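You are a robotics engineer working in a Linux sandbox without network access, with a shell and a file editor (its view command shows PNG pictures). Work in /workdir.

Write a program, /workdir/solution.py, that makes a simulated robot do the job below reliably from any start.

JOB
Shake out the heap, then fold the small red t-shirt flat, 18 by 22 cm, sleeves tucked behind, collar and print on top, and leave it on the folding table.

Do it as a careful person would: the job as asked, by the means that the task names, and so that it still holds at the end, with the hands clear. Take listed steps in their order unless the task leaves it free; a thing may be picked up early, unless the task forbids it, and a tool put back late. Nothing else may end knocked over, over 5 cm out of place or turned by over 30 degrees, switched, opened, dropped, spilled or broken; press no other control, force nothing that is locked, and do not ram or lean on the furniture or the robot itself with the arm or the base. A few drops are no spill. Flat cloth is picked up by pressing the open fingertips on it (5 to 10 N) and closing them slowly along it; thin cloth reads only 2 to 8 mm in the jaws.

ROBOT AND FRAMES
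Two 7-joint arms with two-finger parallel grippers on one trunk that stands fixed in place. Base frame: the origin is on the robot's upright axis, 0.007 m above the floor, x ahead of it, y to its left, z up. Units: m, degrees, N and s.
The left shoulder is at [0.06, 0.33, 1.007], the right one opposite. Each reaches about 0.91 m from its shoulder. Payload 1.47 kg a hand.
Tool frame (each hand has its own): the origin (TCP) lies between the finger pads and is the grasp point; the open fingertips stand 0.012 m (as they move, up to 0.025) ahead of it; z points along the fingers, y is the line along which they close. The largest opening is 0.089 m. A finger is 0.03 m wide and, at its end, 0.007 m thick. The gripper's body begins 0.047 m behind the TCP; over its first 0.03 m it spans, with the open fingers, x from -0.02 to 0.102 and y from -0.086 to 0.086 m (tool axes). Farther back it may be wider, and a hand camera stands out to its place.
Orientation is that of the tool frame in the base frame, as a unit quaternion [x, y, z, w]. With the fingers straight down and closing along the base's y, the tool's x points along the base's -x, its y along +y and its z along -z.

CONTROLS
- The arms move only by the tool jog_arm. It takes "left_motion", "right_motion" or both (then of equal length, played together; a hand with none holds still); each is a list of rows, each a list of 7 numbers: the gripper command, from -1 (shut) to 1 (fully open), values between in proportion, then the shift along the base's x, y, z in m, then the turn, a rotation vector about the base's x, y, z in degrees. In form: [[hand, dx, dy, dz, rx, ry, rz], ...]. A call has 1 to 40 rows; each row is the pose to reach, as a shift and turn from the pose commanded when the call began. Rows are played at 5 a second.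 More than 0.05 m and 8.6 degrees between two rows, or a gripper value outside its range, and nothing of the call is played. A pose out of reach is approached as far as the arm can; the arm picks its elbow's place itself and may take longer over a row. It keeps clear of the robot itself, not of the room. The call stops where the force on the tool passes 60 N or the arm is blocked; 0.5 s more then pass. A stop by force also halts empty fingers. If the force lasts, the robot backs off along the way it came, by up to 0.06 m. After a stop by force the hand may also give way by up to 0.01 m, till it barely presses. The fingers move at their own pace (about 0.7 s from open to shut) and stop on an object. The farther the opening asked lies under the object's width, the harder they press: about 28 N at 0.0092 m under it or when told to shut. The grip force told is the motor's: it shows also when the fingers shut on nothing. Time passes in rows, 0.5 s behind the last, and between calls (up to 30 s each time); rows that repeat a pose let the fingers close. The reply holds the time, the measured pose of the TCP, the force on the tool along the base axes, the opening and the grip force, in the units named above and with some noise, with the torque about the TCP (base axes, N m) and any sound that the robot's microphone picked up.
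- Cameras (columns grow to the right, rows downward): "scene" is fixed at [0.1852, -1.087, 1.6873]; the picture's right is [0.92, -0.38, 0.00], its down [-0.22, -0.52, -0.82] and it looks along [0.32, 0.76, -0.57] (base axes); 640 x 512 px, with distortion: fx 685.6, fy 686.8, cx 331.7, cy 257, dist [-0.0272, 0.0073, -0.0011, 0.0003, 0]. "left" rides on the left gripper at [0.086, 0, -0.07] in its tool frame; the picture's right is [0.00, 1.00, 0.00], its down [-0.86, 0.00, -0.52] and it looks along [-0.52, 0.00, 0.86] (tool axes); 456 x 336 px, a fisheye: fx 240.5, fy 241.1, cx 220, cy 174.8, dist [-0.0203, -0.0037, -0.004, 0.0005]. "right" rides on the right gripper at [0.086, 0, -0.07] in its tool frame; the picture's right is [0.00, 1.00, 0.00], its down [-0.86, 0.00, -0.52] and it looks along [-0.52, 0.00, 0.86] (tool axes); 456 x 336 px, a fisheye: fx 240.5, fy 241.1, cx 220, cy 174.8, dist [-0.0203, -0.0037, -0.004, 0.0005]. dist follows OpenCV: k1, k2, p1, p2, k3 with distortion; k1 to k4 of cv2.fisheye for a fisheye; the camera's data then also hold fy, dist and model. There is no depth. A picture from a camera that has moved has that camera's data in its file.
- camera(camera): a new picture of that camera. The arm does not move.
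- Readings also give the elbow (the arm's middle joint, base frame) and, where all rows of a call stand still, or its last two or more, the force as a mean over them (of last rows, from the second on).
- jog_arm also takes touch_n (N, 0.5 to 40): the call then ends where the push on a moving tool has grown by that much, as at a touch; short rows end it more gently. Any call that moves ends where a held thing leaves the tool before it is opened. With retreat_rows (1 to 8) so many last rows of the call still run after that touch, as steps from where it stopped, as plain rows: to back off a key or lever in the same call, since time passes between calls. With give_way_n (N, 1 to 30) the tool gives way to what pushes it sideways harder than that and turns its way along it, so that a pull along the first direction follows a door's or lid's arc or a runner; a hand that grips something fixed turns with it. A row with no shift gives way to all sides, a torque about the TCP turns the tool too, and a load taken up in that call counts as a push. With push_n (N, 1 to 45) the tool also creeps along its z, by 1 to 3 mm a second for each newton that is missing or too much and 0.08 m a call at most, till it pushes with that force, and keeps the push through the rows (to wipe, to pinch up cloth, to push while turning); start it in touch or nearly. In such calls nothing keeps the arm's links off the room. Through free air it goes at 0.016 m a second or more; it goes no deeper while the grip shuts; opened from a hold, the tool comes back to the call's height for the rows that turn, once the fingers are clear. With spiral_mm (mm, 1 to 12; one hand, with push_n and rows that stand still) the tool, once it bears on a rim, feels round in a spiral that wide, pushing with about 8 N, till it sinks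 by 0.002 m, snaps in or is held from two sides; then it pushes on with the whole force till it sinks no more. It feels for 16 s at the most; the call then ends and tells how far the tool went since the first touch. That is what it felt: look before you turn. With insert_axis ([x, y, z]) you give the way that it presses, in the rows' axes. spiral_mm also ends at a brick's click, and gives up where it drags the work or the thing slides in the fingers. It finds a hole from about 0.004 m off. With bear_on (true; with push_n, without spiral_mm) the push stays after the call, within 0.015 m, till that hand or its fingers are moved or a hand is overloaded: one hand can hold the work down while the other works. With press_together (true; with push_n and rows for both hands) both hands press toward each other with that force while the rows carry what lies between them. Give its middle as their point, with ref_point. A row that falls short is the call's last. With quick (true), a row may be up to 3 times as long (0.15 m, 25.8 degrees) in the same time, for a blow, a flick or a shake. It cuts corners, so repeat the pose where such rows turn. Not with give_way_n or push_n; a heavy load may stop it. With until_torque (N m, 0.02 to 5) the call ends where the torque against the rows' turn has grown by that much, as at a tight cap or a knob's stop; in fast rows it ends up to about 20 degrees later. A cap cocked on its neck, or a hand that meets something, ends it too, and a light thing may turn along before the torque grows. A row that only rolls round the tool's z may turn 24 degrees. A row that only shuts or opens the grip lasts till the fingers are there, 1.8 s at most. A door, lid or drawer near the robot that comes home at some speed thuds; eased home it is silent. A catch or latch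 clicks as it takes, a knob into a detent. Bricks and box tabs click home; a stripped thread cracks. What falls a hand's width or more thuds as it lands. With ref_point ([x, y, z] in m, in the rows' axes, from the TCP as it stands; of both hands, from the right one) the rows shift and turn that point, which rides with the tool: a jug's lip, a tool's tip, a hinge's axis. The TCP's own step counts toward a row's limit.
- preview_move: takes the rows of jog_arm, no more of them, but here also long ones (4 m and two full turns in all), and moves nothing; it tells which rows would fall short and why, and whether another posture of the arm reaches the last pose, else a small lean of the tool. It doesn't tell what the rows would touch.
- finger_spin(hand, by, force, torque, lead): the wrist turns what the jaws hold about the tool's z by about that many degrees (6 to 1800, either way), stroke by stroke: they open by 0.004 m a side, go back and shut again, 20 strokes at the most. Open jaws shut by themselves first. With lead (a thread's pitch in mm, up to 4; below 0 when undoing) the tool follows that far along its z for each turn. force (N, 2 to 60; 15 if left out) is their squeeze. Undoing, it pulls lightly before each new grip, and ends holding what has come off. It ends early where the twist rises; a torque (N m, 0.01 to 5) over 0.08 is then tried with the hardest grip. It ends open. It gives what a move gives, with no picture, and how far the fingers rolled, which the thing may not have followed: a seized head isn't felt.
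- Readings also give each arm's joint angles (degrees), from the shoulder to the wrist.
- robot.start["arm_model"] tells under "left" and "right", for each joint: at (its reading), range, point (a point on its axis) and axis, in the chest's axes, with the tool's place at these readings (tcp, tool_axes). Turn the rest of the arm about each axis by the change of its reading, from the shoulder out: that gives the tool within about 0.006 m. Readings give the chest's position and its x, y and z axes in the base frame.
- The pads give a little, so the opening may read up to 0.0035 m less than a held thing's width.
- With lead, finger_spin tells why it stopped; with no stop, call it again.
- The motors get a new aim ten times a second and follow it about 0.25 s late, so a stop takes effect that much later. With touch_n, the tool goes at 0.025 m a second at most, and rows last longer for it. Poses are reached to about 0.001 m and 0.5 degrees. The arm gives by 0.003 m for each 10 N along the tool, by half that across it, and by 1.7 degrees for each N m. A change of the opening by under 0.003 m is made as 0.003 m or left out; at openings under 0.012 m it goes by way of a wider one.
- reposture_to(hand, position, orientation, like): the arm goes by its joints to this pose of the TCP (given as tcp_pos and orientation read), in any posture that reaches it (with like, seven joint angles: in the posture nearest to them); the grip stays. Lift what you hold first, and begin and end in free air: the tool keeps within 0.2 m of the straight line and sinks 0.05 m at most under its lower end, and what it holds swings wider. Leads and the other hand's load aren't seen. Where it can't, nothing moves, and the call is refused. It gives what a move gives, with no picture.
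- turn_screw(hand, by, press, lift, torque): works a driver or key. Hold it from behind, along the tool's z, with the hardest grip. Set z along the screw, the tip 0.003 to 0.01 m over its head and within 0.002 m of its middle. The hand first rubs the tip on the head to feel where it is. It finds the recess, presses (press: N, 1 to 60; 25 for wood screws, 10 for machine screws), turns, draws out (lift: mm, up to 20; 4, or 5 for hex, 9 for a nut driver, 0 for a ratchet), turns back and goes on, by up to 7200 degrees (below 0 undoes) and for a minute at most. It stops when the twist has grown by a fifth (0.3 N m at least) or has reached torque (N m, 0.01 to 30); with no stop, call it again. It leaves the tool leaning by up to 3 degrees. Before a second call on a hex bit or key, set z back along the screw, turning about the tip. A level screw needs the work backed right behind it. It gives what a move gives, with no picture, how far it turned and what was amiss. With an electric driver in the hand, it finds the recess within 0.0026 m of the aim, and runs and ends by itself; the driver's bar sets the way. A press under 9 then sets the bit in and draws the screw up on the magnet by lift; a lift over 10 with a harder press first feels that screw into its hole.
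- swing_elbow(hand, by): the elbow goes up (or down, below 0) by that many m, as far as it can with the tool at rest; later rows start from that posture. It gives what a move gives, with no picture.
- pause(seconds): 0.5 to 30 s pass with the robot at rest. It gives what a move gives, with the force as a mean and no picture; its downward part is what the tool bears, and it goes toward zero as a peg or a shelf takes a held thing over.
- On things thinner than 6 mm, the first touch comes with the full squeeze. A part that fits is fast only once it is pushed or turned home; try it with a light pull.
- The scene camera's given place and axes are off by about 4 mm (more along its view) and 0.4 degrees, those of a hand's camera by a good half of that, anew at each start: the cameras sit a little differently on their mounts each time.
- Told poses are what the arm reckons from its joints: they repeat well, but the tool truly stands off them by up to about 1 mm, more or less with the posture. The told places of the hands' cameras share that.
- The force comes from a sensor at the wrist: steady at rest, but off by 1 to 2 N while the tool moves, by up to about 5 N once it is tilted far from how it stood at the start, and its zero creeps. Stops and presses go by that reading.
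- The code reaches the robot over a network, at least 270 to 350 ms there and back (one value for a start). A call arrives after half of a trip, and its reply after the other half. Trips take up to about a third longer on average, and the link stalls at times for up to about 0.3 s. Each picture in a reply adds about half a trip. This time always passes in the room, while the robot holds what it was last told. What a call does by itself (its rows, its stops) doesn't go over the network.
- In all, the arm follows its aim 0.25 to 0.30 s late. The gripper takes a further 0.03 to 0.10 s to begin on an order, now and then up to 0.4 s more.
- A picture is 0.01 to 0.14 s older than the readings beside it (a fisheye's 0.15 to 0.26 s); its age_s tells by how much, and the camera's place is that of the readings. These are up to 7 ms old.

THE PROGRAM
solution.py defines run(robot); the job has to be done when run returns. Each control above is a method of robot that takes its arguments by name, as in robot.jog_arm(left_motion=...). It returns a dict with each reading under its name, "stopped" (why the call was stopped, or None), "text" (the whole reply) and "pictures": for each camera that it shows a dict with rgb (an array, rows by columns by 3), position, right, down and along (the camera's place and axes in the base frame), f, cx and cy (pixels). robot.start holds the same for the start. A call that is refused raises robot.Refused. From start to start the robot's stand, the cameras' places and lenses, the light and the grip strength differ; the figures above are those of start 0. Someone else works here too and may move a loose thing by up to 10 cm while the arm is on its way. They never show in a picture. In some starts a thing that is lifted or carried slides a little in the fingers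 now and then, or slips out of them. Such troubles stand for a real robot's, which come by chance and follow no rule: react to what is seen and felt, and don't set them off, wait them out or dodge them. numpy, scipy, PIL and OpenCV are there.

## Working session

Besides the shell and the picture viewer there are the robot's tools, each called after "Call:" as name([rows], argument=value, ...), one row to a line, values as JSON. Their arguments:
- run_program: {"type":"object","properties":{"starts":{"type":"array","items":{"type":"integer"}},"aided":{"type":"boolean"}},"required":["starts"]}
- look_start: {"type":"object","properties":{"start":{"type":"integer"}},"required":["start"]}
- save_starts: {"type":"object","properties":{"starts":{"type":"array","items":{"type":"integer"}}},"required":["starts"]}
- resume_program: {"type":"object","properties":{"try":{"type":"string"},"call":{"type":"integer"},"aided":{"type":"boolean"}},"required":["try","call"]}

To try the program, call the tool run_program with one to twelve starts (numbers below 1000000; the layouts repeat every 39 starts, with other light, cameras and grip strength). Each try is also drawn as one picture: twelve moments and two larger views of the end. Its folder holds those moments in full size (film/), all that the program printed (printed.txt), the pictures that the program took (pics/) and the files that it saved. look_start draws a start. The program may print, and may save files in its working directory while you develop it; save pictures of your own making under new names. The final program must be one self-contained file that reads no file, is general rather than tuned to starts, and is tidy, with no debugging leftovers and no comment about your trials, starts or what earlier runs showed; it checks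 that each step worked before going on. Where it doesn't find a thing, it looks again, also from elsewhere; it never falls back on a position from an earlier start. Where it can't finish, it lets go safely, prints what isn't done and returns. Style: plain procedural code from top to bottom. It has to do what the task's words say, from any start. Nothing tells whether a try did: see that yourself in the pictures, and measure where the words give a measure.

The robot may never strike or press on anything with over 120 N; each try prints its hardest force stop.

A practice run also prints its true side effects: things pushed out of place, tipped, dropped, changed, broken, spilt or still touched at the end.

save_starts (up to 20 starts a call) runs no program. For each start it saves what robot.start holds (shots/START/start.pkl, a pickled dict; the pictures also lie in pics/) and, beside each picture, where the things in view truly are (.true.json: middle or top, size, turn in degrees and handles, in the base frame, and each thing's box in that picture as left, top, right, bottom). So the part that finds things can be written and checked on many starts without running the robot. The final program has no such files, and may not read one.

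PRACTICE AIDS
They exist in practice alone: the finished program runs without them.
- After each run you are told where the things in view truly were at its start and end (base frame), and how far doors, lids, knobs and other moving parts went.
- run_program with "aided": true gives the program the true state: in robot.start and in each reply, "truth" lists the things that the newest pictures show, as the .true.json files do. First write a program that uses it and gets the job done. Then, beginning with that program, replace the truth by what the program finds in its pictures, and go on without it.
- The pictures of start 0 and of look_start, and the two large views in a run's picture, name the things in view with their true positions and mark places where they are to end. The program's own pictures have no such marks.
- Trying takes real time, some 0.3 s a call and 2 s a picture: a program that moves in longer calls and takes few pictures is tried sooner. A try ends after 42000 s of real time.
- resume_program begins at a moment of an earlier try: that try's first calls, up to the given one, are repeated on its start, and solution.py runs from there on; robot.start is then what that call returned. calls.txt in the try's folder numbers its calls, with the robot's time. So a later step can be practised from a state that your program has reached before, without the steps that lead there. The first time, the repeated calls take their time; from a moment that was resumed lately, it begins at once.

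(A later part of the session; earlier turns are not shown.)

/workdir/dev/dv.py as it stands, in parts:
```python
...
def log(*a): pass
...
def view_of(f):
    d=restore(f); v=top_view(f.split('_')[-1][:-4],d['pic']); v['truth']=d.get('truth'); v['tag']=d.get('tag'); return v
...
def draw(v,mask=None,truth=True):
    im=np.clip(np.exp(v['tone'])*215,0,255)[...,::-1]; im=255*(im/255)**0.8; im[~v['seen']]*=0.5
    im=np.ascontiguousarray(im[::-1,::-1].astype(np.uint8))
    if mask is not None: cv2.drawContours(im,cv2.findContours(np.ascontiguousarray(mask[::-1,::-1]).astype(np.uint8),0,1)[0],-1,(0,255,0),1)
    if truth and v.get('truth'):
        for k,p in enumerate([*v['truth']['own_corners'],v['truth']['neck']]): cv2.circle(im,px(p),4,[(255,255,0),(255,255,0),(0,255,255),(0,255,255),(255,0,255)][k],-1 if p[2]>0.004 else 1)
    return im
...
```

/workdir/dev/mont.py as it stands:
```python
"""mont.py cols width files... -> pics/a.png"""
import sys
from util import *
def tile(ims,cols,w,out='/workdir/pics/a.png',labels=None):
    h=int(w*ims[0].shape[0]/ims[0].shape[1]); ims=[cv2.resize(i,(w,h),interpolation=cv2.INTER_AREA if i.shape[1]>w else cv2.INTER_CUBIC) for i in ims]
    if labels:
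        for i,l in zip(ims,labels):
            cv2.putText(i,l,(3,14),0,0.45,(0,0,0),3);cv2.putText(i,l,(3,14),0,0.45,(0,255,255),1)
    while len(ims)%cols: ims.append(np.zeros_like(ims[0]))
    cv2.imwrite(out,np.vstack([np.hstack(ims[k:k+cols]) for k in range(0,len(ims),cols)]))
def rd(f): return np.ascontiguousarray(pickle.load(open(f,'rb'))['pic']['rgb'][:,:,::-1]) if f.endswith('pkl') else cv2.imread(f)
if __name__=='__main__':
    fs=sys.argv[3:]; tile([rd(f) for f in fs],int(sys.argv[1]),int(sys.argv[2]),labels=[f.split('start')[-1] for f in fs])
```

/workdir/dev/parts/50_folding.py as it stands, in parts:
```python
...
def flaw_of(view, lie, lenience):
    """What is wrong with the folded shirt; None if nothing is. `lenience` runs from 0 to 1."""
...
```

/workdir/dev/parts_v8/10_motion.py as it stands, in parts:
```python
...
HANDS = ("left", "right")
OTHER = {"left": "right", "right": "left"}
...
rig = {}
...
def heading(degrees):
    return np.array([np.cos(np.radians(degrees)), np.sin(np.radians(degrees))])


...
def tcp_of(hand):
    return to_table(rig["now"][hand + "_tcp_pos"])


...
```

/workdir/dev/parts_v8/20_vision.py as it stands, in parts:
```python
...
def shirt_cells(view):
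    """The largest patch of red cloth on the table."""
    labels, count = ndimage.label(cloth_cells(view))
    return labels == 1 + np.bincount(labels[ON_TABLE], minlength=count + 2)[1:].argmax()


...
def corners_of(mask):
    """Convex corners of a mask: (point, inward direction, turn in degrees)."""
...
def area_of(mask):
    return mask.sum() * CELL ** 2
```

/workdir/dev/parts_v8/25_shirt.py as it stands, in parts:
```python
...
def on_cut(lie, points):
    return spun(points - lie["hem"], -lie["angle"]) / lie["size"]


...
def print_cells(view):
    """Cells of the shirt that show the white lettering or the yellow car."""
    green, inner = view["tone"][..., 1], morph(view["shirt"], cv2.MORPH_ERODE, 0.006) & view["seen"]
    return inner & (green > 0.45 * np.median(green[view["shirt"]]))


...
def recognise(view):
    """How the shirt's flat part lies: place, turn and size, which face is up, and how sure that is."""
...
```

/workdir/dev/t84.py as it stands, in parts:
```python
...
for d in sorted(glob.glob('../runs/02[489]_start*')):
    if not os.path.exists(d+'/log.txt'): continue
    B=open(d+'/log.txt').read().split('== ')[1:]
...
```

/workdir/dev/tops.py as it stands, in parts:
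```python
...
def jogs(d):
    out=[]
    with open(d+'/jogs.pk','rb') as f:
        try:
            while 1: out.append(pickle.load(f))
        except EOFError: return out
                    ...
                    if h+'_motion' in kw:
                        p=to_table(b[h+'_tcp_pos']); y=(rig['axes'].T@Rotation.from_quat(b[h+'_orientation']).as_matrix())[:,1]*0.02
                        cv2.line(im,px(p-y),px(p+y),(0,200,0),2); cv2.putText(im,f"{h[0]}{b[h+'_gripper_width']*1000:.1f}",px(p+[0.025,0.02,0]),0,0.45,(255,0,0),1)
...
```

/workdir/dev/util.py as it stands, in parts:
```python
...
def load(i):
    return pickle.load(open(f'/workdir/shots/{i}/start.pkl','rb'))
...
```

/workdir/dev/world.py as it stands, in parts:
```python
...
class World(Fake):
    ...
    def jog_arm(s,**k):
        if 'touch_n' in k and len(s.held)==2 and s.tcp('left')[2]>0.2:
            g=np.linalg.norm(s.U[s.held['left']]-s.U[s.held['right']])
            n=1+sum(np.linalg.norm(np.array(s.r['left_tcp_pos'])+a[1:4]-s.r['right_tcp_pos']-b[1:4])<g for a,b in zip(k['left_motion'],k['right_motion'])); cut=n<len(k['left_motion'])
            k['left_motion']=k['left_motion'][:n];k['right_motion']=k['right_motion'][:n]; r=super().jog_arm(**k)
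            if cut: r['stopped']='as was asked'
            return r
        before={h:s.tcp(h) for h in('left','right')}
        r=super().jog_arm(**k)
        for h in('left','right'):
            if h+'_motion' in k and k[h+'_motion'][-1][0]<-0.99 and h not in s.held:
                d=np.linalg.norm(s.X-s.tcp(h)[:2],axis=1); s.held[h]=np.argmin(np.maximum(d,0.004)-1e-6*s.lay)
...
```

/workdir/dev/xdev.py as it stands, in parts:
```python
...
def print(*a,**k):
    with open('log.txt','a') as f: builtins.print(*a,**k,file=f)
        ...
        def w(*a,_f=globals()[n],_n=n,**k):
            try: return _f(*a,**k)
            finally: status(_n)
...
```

View /workdir/pics/a.png

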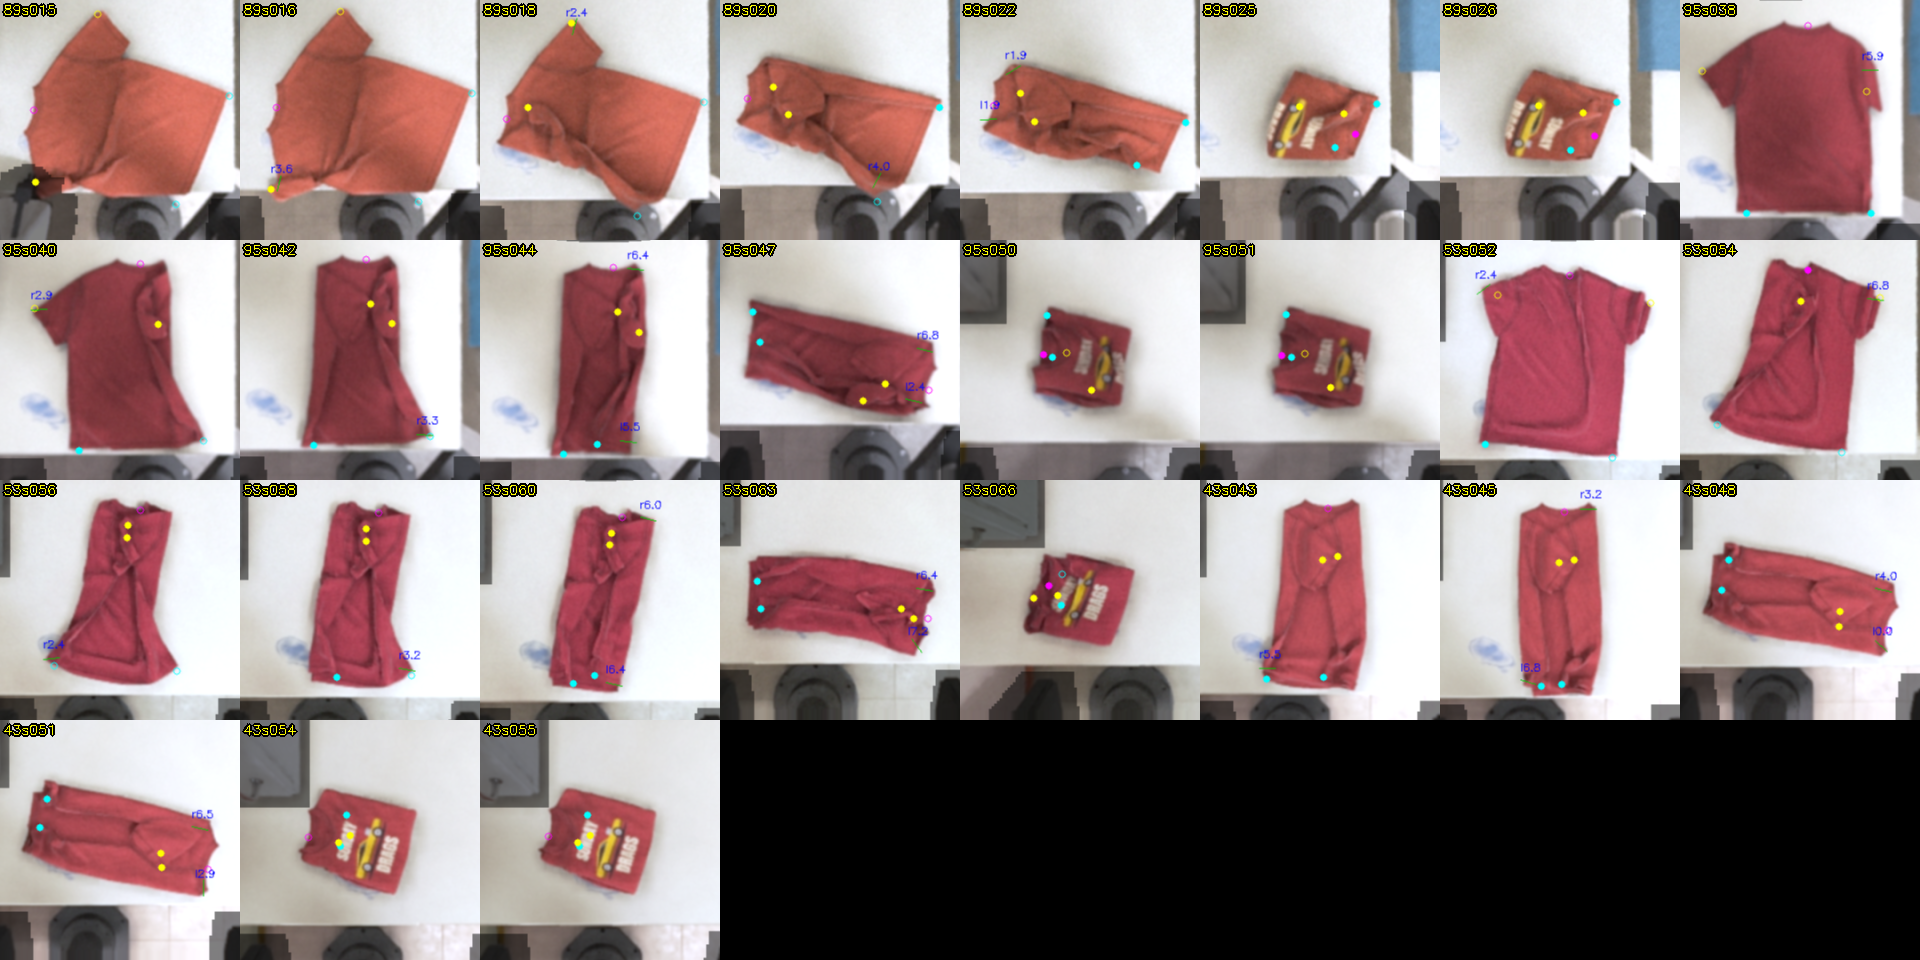

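```bash
cd /workdir/dev; cat > t85.py <<'E'
from dv import *
from tops import jogs
for d in sorted(glob.glob('../runs/02[89]_start*'))+sorted(glob.glob('../runs/03*_start*')):
    B=open(d+'/log.txt').read().split('== ')[1:]; J=None; lay=''
    for i,a in enumerate(B):
        if 'marks' in a: lay=a.split()[2]
        if 'strip' not in a or 'goal' in a or 'stroke' not in a or i+1>=len(B): continue
        c=[l for l in a.split('\n') if 'carry' in l and l.endswith('True')][0]; p=re.search(r'pinch l.*w([\d.]+) r.*w([\d.]+)',a)
        J=J or jogs(d); f=glob.glob(f'{d}/{B[i+1][:4]}_top*')[0]; v=view_of(f); v['shirt']=shirt_cells(v); lie=pickle.load(open(f,'rb'))['memo']['lie']; t=rig['now']['t']
        k=max(k for k,j in enumerate(J) if j[2]['t']<=t and 'push_n' in j[1]); b=J[k+1][2]; way=-heading(lie['angle'])
        Z=[rig['axes'].T@Rotation.from_quat(b[h+'_orientation']).as_matrix()[:,2] for h in HANDS]
        out=[]; import dv; dv.log=lambda *a: out.append(a); fl=flaw_of(v,lie,0)
        print(d[-11:].replace('_start','.').strip('/0'),'lay',lay,'strip',re.search(r'strip (\S+) (\S+)',a).groups(),'rise',re.search(r' ([\d.]+)\)\}',c)[1],'w',*p.groups(),'apart %.3f'%np.linalg.norm(np.subtract(b['left_tcp_pos'],b['right_tcp_pos'])),'lean',[round(np.degrees(np.arcsin(-z[:2]@way))) for z in Z],re.search('stroke.*',a)[0][7:],'|',*['%.3f'%x for x in out[0][1:]],(fl or '')[4:22])
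E
python3 t85.py | tr -d "',"
```

```text
28.33 lay 0.82 strip (0.183 0.421) rise 0.010 w 9.0 8.3 apart 0.138 lean [1 30] 0.050 0.050 | 0.200 0.228 0.880 98.920 0.006 -0.001 fold is off size 
28.33 lay 0.88 strip (0.189 0.447) rise 0.010 w 3.2 8.0 apart 0.141 lean [5 36] 0.050 0.050 | 0.190 0.223 0.855 69.160 0.010 0.039 collar does not li
28.34 lay 0.92 strip (0.186 0.431) rise 0.010 w 2.7 6.0 apart 0.150 lean [24 -8] 0.046 0.045 | 0.201 0.226 0.880 94.160 0.008 0.011 fold is off size 
28.34 lay 0.91 strip (0.196 0.418) rise 0.010 w 2.7 2.1 apart 0.147 lean [24 0] 0.047 0.045 | 0.201 0.239 0.911 92.120 0.006 0.006 fold is off size 
28.35 lay 0.95 strip (0.183 0.443) rise 0.010 w 2.3 7.0 apart 0.108 lean [7 -4] 0.050 0.041 | 0.192 0.205 0.822 71.240 0.003 0.007 
28.35 lay 0.86 strip (0.203 0.416) rise 0.010 w 7.0 8.2 apart 0.171 lean [15 -13] 0.048 0.045 | 0.206 0.227 0.898 102.080 0.000 0.006 fold is off size 
28.36 lay 0.92 strip (0.194 0.447) rise 0.010 w 2.0 8.1 apart 0.157 lean [3 36] 0.050 0.050 | 0.202 0.214 0.837 71.240 0.015 0.014 fold is off size 
28.37 lay 0.92 strip (0.199 0.423) rise 0.010 w 4.4 7.6 apart 0.168 lean [24 -2] 0.047 0.045 | 0.198 0.214 0.859 70.360 0.003 0.014 
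28.37 lay 0.94 strip (0.181 0.442) rise 0.010 w 7.2 4.0 apart 0.121 lean [15 -10] 0.045 0.050 | 0.186 0.225 0.883 98.960 0.015 0.007 
28.42 lay 0.87 strip (0.180 0.422) rise 0.010 w 2.9 7.2 apart 0.142 lean [3 32] 0.050 0.050 | 0.185 0.216 0.894 94.920 0.023 0.001 fold is lopsided
28.44 lay 0.97 strip (0.190 0.437) rise 0.010 w 2.3 8.1 apart 0.164 lean [-18 32] 0.050 0.050 | 0.194 0.218 0.863 97.680 0.022 0.007 fold is lopsided
28.44 lay 0.82 strip (0.202 0.419) rise 0.010 w 2.9 6.8 apart 0.155 lean [-20 32] 0.050 0.050 | 0.230 0.202 0.821 71.320 0.009 -0.019 fold is off size 
28.5 lay 0.79 strip (0.191 0.419) rise 0.010 w 2.4 7.7 apart 0.166 lean [37 6] 0.050 0.040 | 0.199 0.208 0.870 77.440 0.010 0.006 
29.43 lay 0.93 strip (0.189 0.426) rise 0.010 w 2.9 6.5 apart 0.144 lean [25 -3] 0.050 0.045 | 0.191 0.232 0.898 97.080 0.012 0.003 
29.45 lay 0.86 strip (0.193 0.435) rise 0.010 w 1.9 6.4 apart 0.152 lean [3 34] 0.050 0.050 | 0.193 0.215 0.826 68.320 0.022 0.021 fold is lopsided
29.48 lay 0.88 strip (0.175 0.441) rise 0.010 w 6.8 7.2 apart 0.124 lean [7 -8] 0.050 0.041 | 0.184 0.214 0.796 72.200 0.019 0.013 fold is lopsided
29.52 lay 0.78 strip (0.213 0.433) rise 0.010 w 6.7 6.5 apart 0.159 lean [6 38] 0.050 0.050 | 0.223 0.209 0.828 62.480 0.015 0.009 fold is off size 
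29.53 lay 0.85 strip (0.189 0.418) rise 0.010 w 7.2 6.4 apart 0.145 lean [-22 -25] 0.050 0.043 | 0.190 0.210 0.888 80.160 0.004 -0.034 
29.55 lay 0.81 strip (0.195 0.425) rise 0.010 w 2.9 4.0 apart 0.163 lean [4 32] 0.050 0.050 | 0.217 0.207 0.776 64.280 0.014 0.004 fold is off size 
29.89 lay 0.86 strip (0.184 0.437) rise 0.010 w 1.9 1.9 apart 0.133 lean [10 11] 0.042 0.050 | 0.197 0.205 0.819 63.480 0.021 0.023 fold is lopsided
29.95 lay 0.9 strip (0.186 0.437) rise 0.010 w 2.4 6.8 apart 0.134 lean [16 3] 0.050 0.050 | 57.760 print does not lie
```

```bash
cd /workdir/dev; cat > t86.py <<'E'
from dv import *
from tops import jogs
import collections
S=collections.defaultdict(list)
for d in sorted(glob.glob('../runs/02[489]_start*'))+sorted(glob.glob('../runs/03*_start*')):
    if not os.path.exists(d+'/jogs.pk'): continue
    for a,kw,b in jogs(d):
        if 'push_n' in kw:
            for h in HANDS:
                if h+'_motion' in kw:
                    t=np.degrees(np.arccos(-Rotation.from_quat(b[h+'_orientation']).as_matrix()[2,2])); S[min((0,15,20,30,35,42,52,60),key=lambda x:abs(x-t))].append(b[h+'_gripper_width'])
for k in sorted(S): w=np.array(S[k]); print(k,len(w),(w<0.0008).sum(),(w>0.005).mean().round(2))
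E
python3 t86.py; sed -n '/^def top_view/,/^def cloth_cells/p;/^def local_shift/,$p' parts/20_vision.py; grep -h HINDERED ../runs/02[89]*/log.txt | sed 's/(.*//' | sort | uniq -c | sort -rn
```

```text
0 485 9 0.41
15 184 0 0.33
20 114 2 0.35
30 148 1 0.33
35 6 0 0.5
42 52 0 0.35
52 34 0 0.24
60 8 2 0.0
def top_view(camera, picture):
    """A picture redrawn on the table's plane, with the table's colour made neutral."""
    points = np.dstack([MAP, np.full(MAP.shape[:2], 0.004)])
    rgb, seen = sample(picture, points @ rig["axes"].T + rig["origin"])
    eye = to_table(picture["position"])
    seen &= ~hidden_cells(camera, eye)
    tone = np.log(cv2.GaussianBlur(rgb.astype(np.float32), (0, 0), 0.6) + 6)
    red = tone[..., 0] - tone[..., 1]
    if (seen & ON_TABLE).sum() > 500:
        bare = seen & ON_TABLE & (red < np.percentile(red[seen & ON_TABLE], 8) + 0.15)
        tone -= np.median(tone[bare], axis=0)
    return {"picture": picture, "tone": tone, "seen": seen}


def disc(radius):
    size = 2 * int(round(radius / CELL)) + 1
    return cv2.getStructuringElement(cv2.MORPH_ELLIPSE, (size, size))


def morph(mask, operation, radius):
    return cv2.morphologyEx(mask.astype(np.uint8), operation, disc(radius)) > 0


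def cloth_cells(view):
def local_shift(earlier, view, point):
    """How far the cloth round a point lies off its place in an earlier view, and the share that still differs."""
    mask, now = earlier["shirt"], cloth_cells(view)
    distance = np.linalg.norm(MAP - point, axis=-1)
    near = view["seen"] & earlier["seen"] & (distance < 0.06)
    if near.sum() < 500:
        return np.zeros(2), 0.0
    weight = np.exp(-(distance[near] / 0.035) ** 2)
    shifts = np.array(list(itertools.product(np.arange(-0.024, 0.025, CELL), repeat=2)))
    wrong = (mask[cell_of(MAP[near] - shifts[:, None])] != now[near]) @ weight / weight.sum()
    best = np.argmin(wrong + np.linalg.norm(shifts, axis=1))
    return shifts[best], wrong[best]


def tip_shift(view, point):
    """The way from a point to the corner of cloth that was dragged off it, and 1 if there is none, else 0."""
    labels, inside = ndimage.label(cloth_cells(view))[0], morph(view["seen"], cv2.MORPH_ERODE, 0.012)
    tips = [(1000 * np.linalg.norm(corner - point) - bend, corner + 0.011 * inward - point)
            for label in np.flatnonzero(np.bincount(labels[ON_TABLE]) > 150)[1:]
            for corner, inward, bend in corners_of(labels == label)
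            if inside[cell_of(corner)] and np.linalg.norm(corner - point) < 0.08]
    return (min(tips, key=lambda tip: tip[0])[1], 0) if tips else (np.zeros(2), 1)


def area_of(mask):
    return mask.sum() * CELL ** 2
      7    HINDERED lost hold of the cloth 
      5    HINDERED the fold is lopsided 
      5    HINDERED again 
      4    HINDERED found no safe way to look at the table 
      2    HINDERED was stopped trying to carry the cloth 
      2    HINDERED the fold is off size, 20 by 23 cm 
      1    HINDERED was stopped trying to reach the shirt 
      1    HINDERED was stopped trying to lift the shirt 
      1    HINDERED the sides are not folded in evenly 
      1    HINDERED the print does not lie open on top 
      1    HINDERED the fold is off size, 23 by 20 cm 
      1    HINDERED the fold is off size, 22 by 21 cm 
      1    HINDERED the fold is off size, 21 by 23 cm 
      1    HINDERED the fold is off size, 21 by 21 cm 
      1    HINDERED the fold is off size, 20 by 24 cm 
      1    HINDERED the fold is off size, 20 by 21 cm 
      1    HINDERED found the shirt moved 
      1    HINDERED found no safe way to reach the shirt 
```

```bash
cd /workdir/dev; cp -r parts parts_v9; cat sub.py; python3 - <<'E'
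import glob,re
R=[]
for d in sorted(glob.glob('../runs/02[89]_start*')):
    for a in open(d+'/log.txt').read().split('== ')[1:]:
        m=re.search(r'lie (\S+) True down (\S+) \[.*\] (\S+) area (\S+)',a)
        if m and float(m[4])>0.112: R.append((float(m[4]),d[-11:].replace('_start','.').lstrip('/0')+a[:4],a.split()[2],m[3],round(float(m[2])),'F' if 'tracked' in a else '-', (re.search('marks (.*)',a) or [0,''])[1]))
for r in sorted(R): print(*r)
E
```

```text
def sub(f,a,b):
    s=open(f).read(); assert s.count(a)==1,(f,a,s.count(a)); open(f,'w').write(s.replace(a,b))
def cut(f,a,b,new):
    s=open(f).read(); i=s.index(a); j=s.index(b,i+1) if b else len(s); open(f,'w').write(s[:i]+new+s[j:])
M,V,R,H,S,F=['parts/'+n+'.py' for n in('10_motion','20_vision','25_shirt','30_handling','40_shaking','50_folding')]
0.114 28.44s057 0.77 0.945 5 - 3 2 11 1 2 1 3 14 1 4 4 6 17 2 3 15
0.114 29.48s024 0.74 1.003 -8 - 
0.116 28.50s042 0.79 0.972 5 F 2 2 17 6 4 23 21 43 0 2 5 1 5 4 21 20
0.116 29.48s020 0.77 1.011 76 - 40 24 18 27 51 15 1 5 8 2 6 33 42 3 1 26
0.116 29.95s026 0.81 0.968 85 - 21 6 2 5 2 35 17 15 16 2 3 3 3 3 17 29
0.117 29.52s035 0.78 0.974 4 F 4 3 2 2 4 2 2 2 6 3 4 2 4 17 2 31
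0.118 28.37s044 0.79 1.021 91 - 
0.118 29.52s031 0.79 0.997 -3 - 1 1 2 1 1 2 2 28 19 25 37 7 2 8 2 24
0.12 29.48s032 0.79 1.007 2 - 51 30 27 2 3 13 2 26 2 3 1 2 6 3 2 27
0.121 28.50s013 0.83 0.999 -81 - 30 6 4 4 6 6 23 33 3 2 1 46 45 17 23 7
0.121 29.55s015 0.82 0.969 64 - 35 12 8 7 4 6 6 30 26 1 1 5 8 40 6 32
0.121 29.55s037 0.81 0.979 1 F 2 2 2 1 5 14 18 24 5 4 1 1 2 18 18 3
0.122 28.42s015 0.85 0.992 0 - 1 1 2 1 1 36 39 8 2 1 5 3 3 40 39 29
0.122 28.44s061 0.82 0.980 5 F 2 3 3 6 1 3 3 1 4 2 2 2 3 8 3 4
0.122 29.89s015 0.86 0.992 76 - 
0.123 28.33s017 0.82 0.979 76 - 7 4 18 26 3 10 2 32 8 3 1 1 4 16 2 28
0.123 28.33s021 0.82 0.970 78 F 5 6 16 13 2 3 15 19 2 2 2 3 2 16 15 30
0.123 28.50s017 0.84 0.999 -80 - 4 2 6 13 20 1 1 31 1 1 4 67 75 5 1 17
0.123 28.98s032 0.84 0.982 70 - 29 2 7 26 19 8 6 6 1 2 4 16 19 4 6 25
0.123 29.48s028 0.81 0.998 2 - 35 25 24 2 2 2 1 18 2 3 2 3 4 5 1 26
0.124 28.36s029 0.85 1.009 93 - 42 24 20 2 1 20 0 37 0 2 4 5 5 1 0 30
0.124 29.53s052 0.85 0.974 -7 F 2 1 5 4 3 2 1 17 2 1 2 2 1 2 1 22
0.124 29.55s019 0.84 0.965 71 - 25 9 5 15 2 2 2 27 8 4 9 4 5 11 2 27
0.127 28.42s019 0.87 0.988 -5 F 2 2 2 3 2 0 2 9 11 1 2 2 1 4 2 15
0.127 29.107s034 0.86 0.999 79 - 4 7 1 29 33 3 0 2 2 5 2 12 17 2 0 33
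0.127 29.45s021 0.86 0.963 -1 F 29 3 17 1 5 3 13 3 4 2 3 5 4 12 13 27
0.127 29.89s016 0.86 0.991 76 F 37 11 8 3 1 22 8 22 10 1 5 3 3 3 8 29
0.128 28.35s058 0.86 1.002 -6 F 2 1 4 7 4 17 18 18 4 1 4 2 1 20 18 28
0.129 29.95s038 0.9 0.986 1 F 5 1 2 3 4 2 2 23 3 2 1 1 4 6 2 8
0.131 28.33s057 0.88 0.980 1 F 8 2 4 3 5 5 10 30 14 1 0 11 9 17 10 25
0.132 28.34s072 0.91 1.000 5 F 2 3 4 3 2 27 11 23 2 2 4 1 1 7 11 29
0.133 28.34s017 0.92 0.989 0 F 22 6 2 2 3 6 2 29 1 1 6 4 2 21 2 23
0.133 29.48s041 0.88 0.982 -78 F 1 1 4 2 4 15 4 32 3 10 12 5 2 2 4 32
0.134 28.44s013 0.9 0.965 -79 - 5 4 2 8 2 16 9 28 20 23 27 2 2 1 9 39
0.135 28.36s059 0.92 1.002 -1 F 1 3 1 2 2 4 1 7 4 3 4 2 1 3 1 28
0.136 28.37s017 0.92 1.006 -1 F 3 4 6 2 2 19 24 29 4 3 5 3 1 26 24 21
0.139 29.43s032 0.93 1.009 2 F 2 2 4 3 0 12 15 28 5 3 6 2 2 3 15 31
0.14 28.37s053 0.94 1.009 -84 F 5 6 4 2 2 3 2 35 3 3 7 5 4 3 2 31
0.141 28.35s018 0.95 1.008 -85 F 4 3 3 1 2 4 1 33 2 4 6 6 3 5 1 27
0.144 28.44s017 0.97 1.023 -3 F 2 2 5 1 1 2 3 31 0 3 5 6 4 2 3 34
```

```bash
cd /workdir/dev; cat > t87.py <<'E'
from dv import *
N='HhTtN'
for d in sorted(glob.glob('../runs/02[489]_start*')):
    if not os.path.exists(d+'/log.txt'): continue
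    B=open(d+'/log.txt').read().split('== ')[1:]
    for p,a in zip(B,B[1:]):
        m=re.search(r'lie (\S+) (\w+) (\w+) (\S+)',a); g=re.search(r'laid (\S+)',p)
        if not m or not g: continue
        tag=d[-11:].replace('_start','.').lstrip('/0')+a[:4]
        if sys.argv[1]=='r' and m[2]=='True' and abs(float(m[4]))>140:
            v=view_of(glob.glob(f'{d}/{a[:4]}_top*')[0]); v['shirt']=shirt_cells(v); lie=recognise(v); C=v['truth']['own_corners'][:,:2]
            print(tag,'len %.3f print %.0f'%(np.percentile(on_cut(lie,lie['rim'])[:,0],97),area_of(print_cells(v))*1e4),'said',int(lie['face_up']),'true',int(on_cut(lie,C[0])[1]>0),end=' | ')
        if sys.argv[1]=='f' and m[2]=='False':
            f=glob.glob(f'{d}/{a[:4]}_top*')[0]; v=view_of(f); v['shirt']=shirt_cells(v); far=OTHER[f.split('_')[-1][:-4]]
            if not v['truth'] or tcp_of(far)[2]>0.08: continue
            C=np.vstack([v['truth']['own_corners'],v['truth']['neck']])[:,:2]; h=tcp_of(far)[:2]; nm=lambda q:N[np.linalg.norm(C-q,axis=1).argmin()]+'%.0f'%(100*np.linalg.norm(C-q,axis=1).min())
            o=[f"{nm(c)} f{100*(c[0]+0.009*i[0]-h[0]):.0f} a{100*np.linalg.norm(c-h):.0f} b{b:.0f}" for c,i,b in corners_of(v['shirt']) if c[0]-h[0]>0.09 and b>40]
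            print(tag,'g'+g[1][2:4],nm(h),':',', '.join(o))
E
python3 t87.py r; echo; python3 t87.py f
```

```text
24.24s008 len 0.288 print 0 said 1 true 0 | 24.25s008 len 0.261 print 20 said 0 true 0 | 24.27s021 len 0.282 print 0 said 1 true 1 | 24.28s025 len 0.380 print 45 said 1 true 1 | 24.30s050 len 0.333 print 0 said 0 true 0 | 24.31s031 len 0.296 print 0 said 0 true 1 | 24.31s034 len 0.316 print 0 said 0 true 0 | 24.31s037 len 0.254 print 0 said 1 true 1 | 24.32s008 len 0.282 print 19 said 0 true 0 | 24.32s070 len 0.337 print 22 said 1 true 1 | 24.41s023 len 0.238 print 0 said 1 true 1 | 24.41s026 len 0.264 print 0 said 1 true 1 | 24.41s031 len 0.206 print 0 said 1 true 1 | 24.41s041 len 0.230 print 25 said 1 true 0 | 24.41s065 len 0.233 print 0 said 1 true 1 | 24.51s013 len 0.262 print 21 said 0 true 0 | 24.59s013 len 0.328 print 0 said 0 true 0 | 24.59s039 len 0.281 print 23 said 0 true 0 | 24.59s047 len 0.296 print 0 said 0 true 0 | 24.59s064 len 0.311 print 0 said 0 true 0 | 24.59s072 len 0.299 print 0 said 0 true 0 | 24.59s081 len 0.268 print 0 said 1 true 0 | 24.59s087 len 0.315 print 0 said 0 true 0 | 28.33s008 len 0.299 print 0 said 0 true 1 | 28.34s010 len 0.309 print 56 said 1 true 1 | 28.34s056 len 0.274 print 24 said 0 true 0 | 28.34s062 len 0.272 print 23 said 0 true 0 | 28.37s010 len 0.303 print 0 said 0 true 1 | 28.37s013 len 0.302 print 0 said 0 true 1 | 28.38s022 len 0.301 print 0 said 0 true 0 | 28.38s025 len 0.298 print 0 said 0 true 0 | 28.38s057 len 0.350 print 18 said 1 true 1 | 28.42s008 len 0.267 print 0 said 1 true 1 | 28.42s011 len 0.317 print 0 said 0 true 0 | 28.44s008 len 0.276 print 18 said 0 true 0 | 28.50s031 len 0.258 print 0 said 1 true 1 | 28.50s034 len 0.323 print 0 said 0 true 1 | 28.98s028 len 0.340 print 46 said 1 true 1 |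 28.98s037 len 0.305 print 0 said 0 true 1 | 28.98s078 len 0.288 print 23 said 0 true 0 | 29.107s022 len 0.267 print 24 said 0 true 0 | 29.107s031 len 0.317 print 18 said 1 true 1 | 29.107s038 len 0.261 print 0 said 1 true 1 | 29.137s013 len 0.294 print 0 said 1 true 1 | 29.137s017 len 0.302 print 0 said 0 true 1 | 29.43s024 len 0.244 print 10 said 1 true 0 | 29.45s010 len 0.256 print 0 said 1 true 0 | 29.52s024 len 0.306 print 11 said 1 true 1 | 29.53s018 len 0.301 print 0 said 0 true 1 | 29.80s020 len 0.263 print 0 said 1 true 0 | 29.80s054 len 0.307 print 22 said 0 true 1 | 29.85s013 len 0.285 print 0 said 1 true 1 | 29.85s017 len 0.307 print 0 said 0 true 1 | 29.85s024 len 0.307 print 0 said 0 true 1 | 29.89s011 len 0.292 print 0 said 1 true 1 | 29.89s042 len 0.269 print 0 said 1 true 0 | 29.95s023 len 0.319 print 18 said 1 true 1 | 29.95s064 len 0.302 print 19 said 1 true 1 | 
24.25s091 g47 t3 : H1 f10 a33 b74, T2 f11 a28 b47
24.27s012 g40 H3 : t1 f19 a20 b80, N5 f14 a35 b46
24.27s071 g44 H2 : h1 f13 a23 b73
24.28s016 g35 H3 : N6 f15 a38 b54, T1 f33 a42 b70, T10 f29 a34 b76, h3 f22 a23 b87
24.31s010 g45 T2 : h13 f13 a37 b59
24.31s021 g48 T2 : t3 f12 a36 b73
24.32s063 g33 h4 : H11 f18 a19 b42, t10 f26 a30 b72, t1 f31 a39 b76
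24.41s010 g44 N6 : H1 f11 a24 b77
24.41s020 g51 T1 : h9 f10 a37 b71, t2 f18 a38 b76, N5 f10 a16 b49
24.41s034 g36 T2 : H0 f17 a41 b79, t6 f22 a27 b72, t1 f22 a25 b77
24.41s058 g45 h6 : N4 f13 a30 b63, T2 f12 a12 b106
28.33s082 g40 H0 : h7 f14 a19 b46
28.34s042 g42 N5 : h11 f9 a37 b56, t10 f14 a28 b69, t0 f21 a30 b76
28.35s008 g43 t2 : H0 f16 a25 b73
28.37s041 g49 N7 : h0 f13 a34 b72, N7 f10 a14 b47, T1 f11 a12 b74
28.38s008 g47 N7 : H4 f11 a32 b54
28.38s015 g43 H2 : t4 f14 a22 b63
28.38s047 g46 H1 : T11 f9 a45 b67
28.42s048 g49 H1 : t1 f21 a24 b80, N4 f17 a37 b45, N5 f12 a41 b46
28.42s061 g47 H1 : t1 f18 a24 b76
28.46s011 g46 h1 : H9 f12 a17 b45
28.46s019 g43 H6 : t1 f16 a23 b59, h1 f16 a19 b72
28.46s041 g44 h13 : N3 f13 a39 b45
28.46s049 g44 N1 : h5 f18 a38 b55
28.46s071 g46 h2 : N3 f12 a36 b73
28.50s068 g48 N9 : T1 f9 a10 b74
28.56s015 g33 H2 : N5 f16 a34 b47, T6 f25 a34 b45, T4 f28 a32 b71, T6 f25 a27 b67, h1 f13 a16 b70
28.56s028 g47 t0 : T1 f9 a38 b71
28.56s035 g44 T0 : N5 f9 a14 b47
28.56s042 g45 T0 : N6 f13 a18 b45
28.56s051 g42 t0 : 
28.56s074 g47 h3 : T2 f22 a25 b77, T9 f16 a18 b41
28.98s020 g50 h1 : N4 f14 a36 b46, T1 f19 a22 b74
28.98s065 g46 T6 : t1 f17 a33 b73, N3 f12 a14 b41
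29.107s008 g46 t3 : H1 f20 a34 b80
29.107s015 g45 H1 : T3 f10 a46 b51, t1 f16 a29 b55, h8 f9 a12 b46
29.107s049 g46 H2 : T1 f9 a45 b42, t1 f14 a27 b70
29.137s010 g51 T1 : h8 f13 a37 b49, t1 f20 a38 b77, N5 f10 a15 b47
29.137s032 g50 h2 : T1 f17 a24 b77
29.43s010 g49 t3 : T0 f10 a32 b55
29.45s047 g46 N3 : 
29.45s056 g47 t8 : N4 f11 a13 b68
29.52s010 g46 t3 : N5 f12 a15 b56, T1 f18 a35 b74
29.53s008 g42 H12 : N4 f10 a38 b41, T1 f27 a37 b77, T13 f24 a28 b73, h3 f10 a10 b69
29.53s026 g49 H1 : T3 f11 a47 b63, T9 f13 a38 b58
29.53s035 g44 T2 : 
29.55s063 g47 T1 : t3 f10 a30 b60, t8 f8 a34 b46
29.80s010 g41 t6 : 
29.80s017 g49 t1 : T0 f17 a37 b75
29.80s031 g49 h1 : N5 f11 a33 b46, T1 f18 a20 b79
29.80s040 g48 T0 : t4 f9 a40 b79
29.80s047 g42 t4 : T10 f9 a31 b63, T0 f18 a33 b80, N5 f11 a13 b51
29.85s030 g46 H1 : T1 f9 a48 b74, T9 f10 a39 b58, h1 f17 a25 b71
29.85s048 g51 H2 : N6 f8 a31 b41, t1 f12 a14 b82
29.89s008 g51 T1 : t10 f13 a41 b75, t1 f21 a44 b77, N5 f12 a16 b40
29.89s039 g46 t1 : T10 f10 a33 b66, T1 f18 a38 b75, N5 f16 a19 b53, N5 f9 a11 b56
29.95s016 g31 H2 : N5 f24 a41 b52, T1 f36 a41 b107, T7 f31 a34 b60, h1 f14 a14 b74
```

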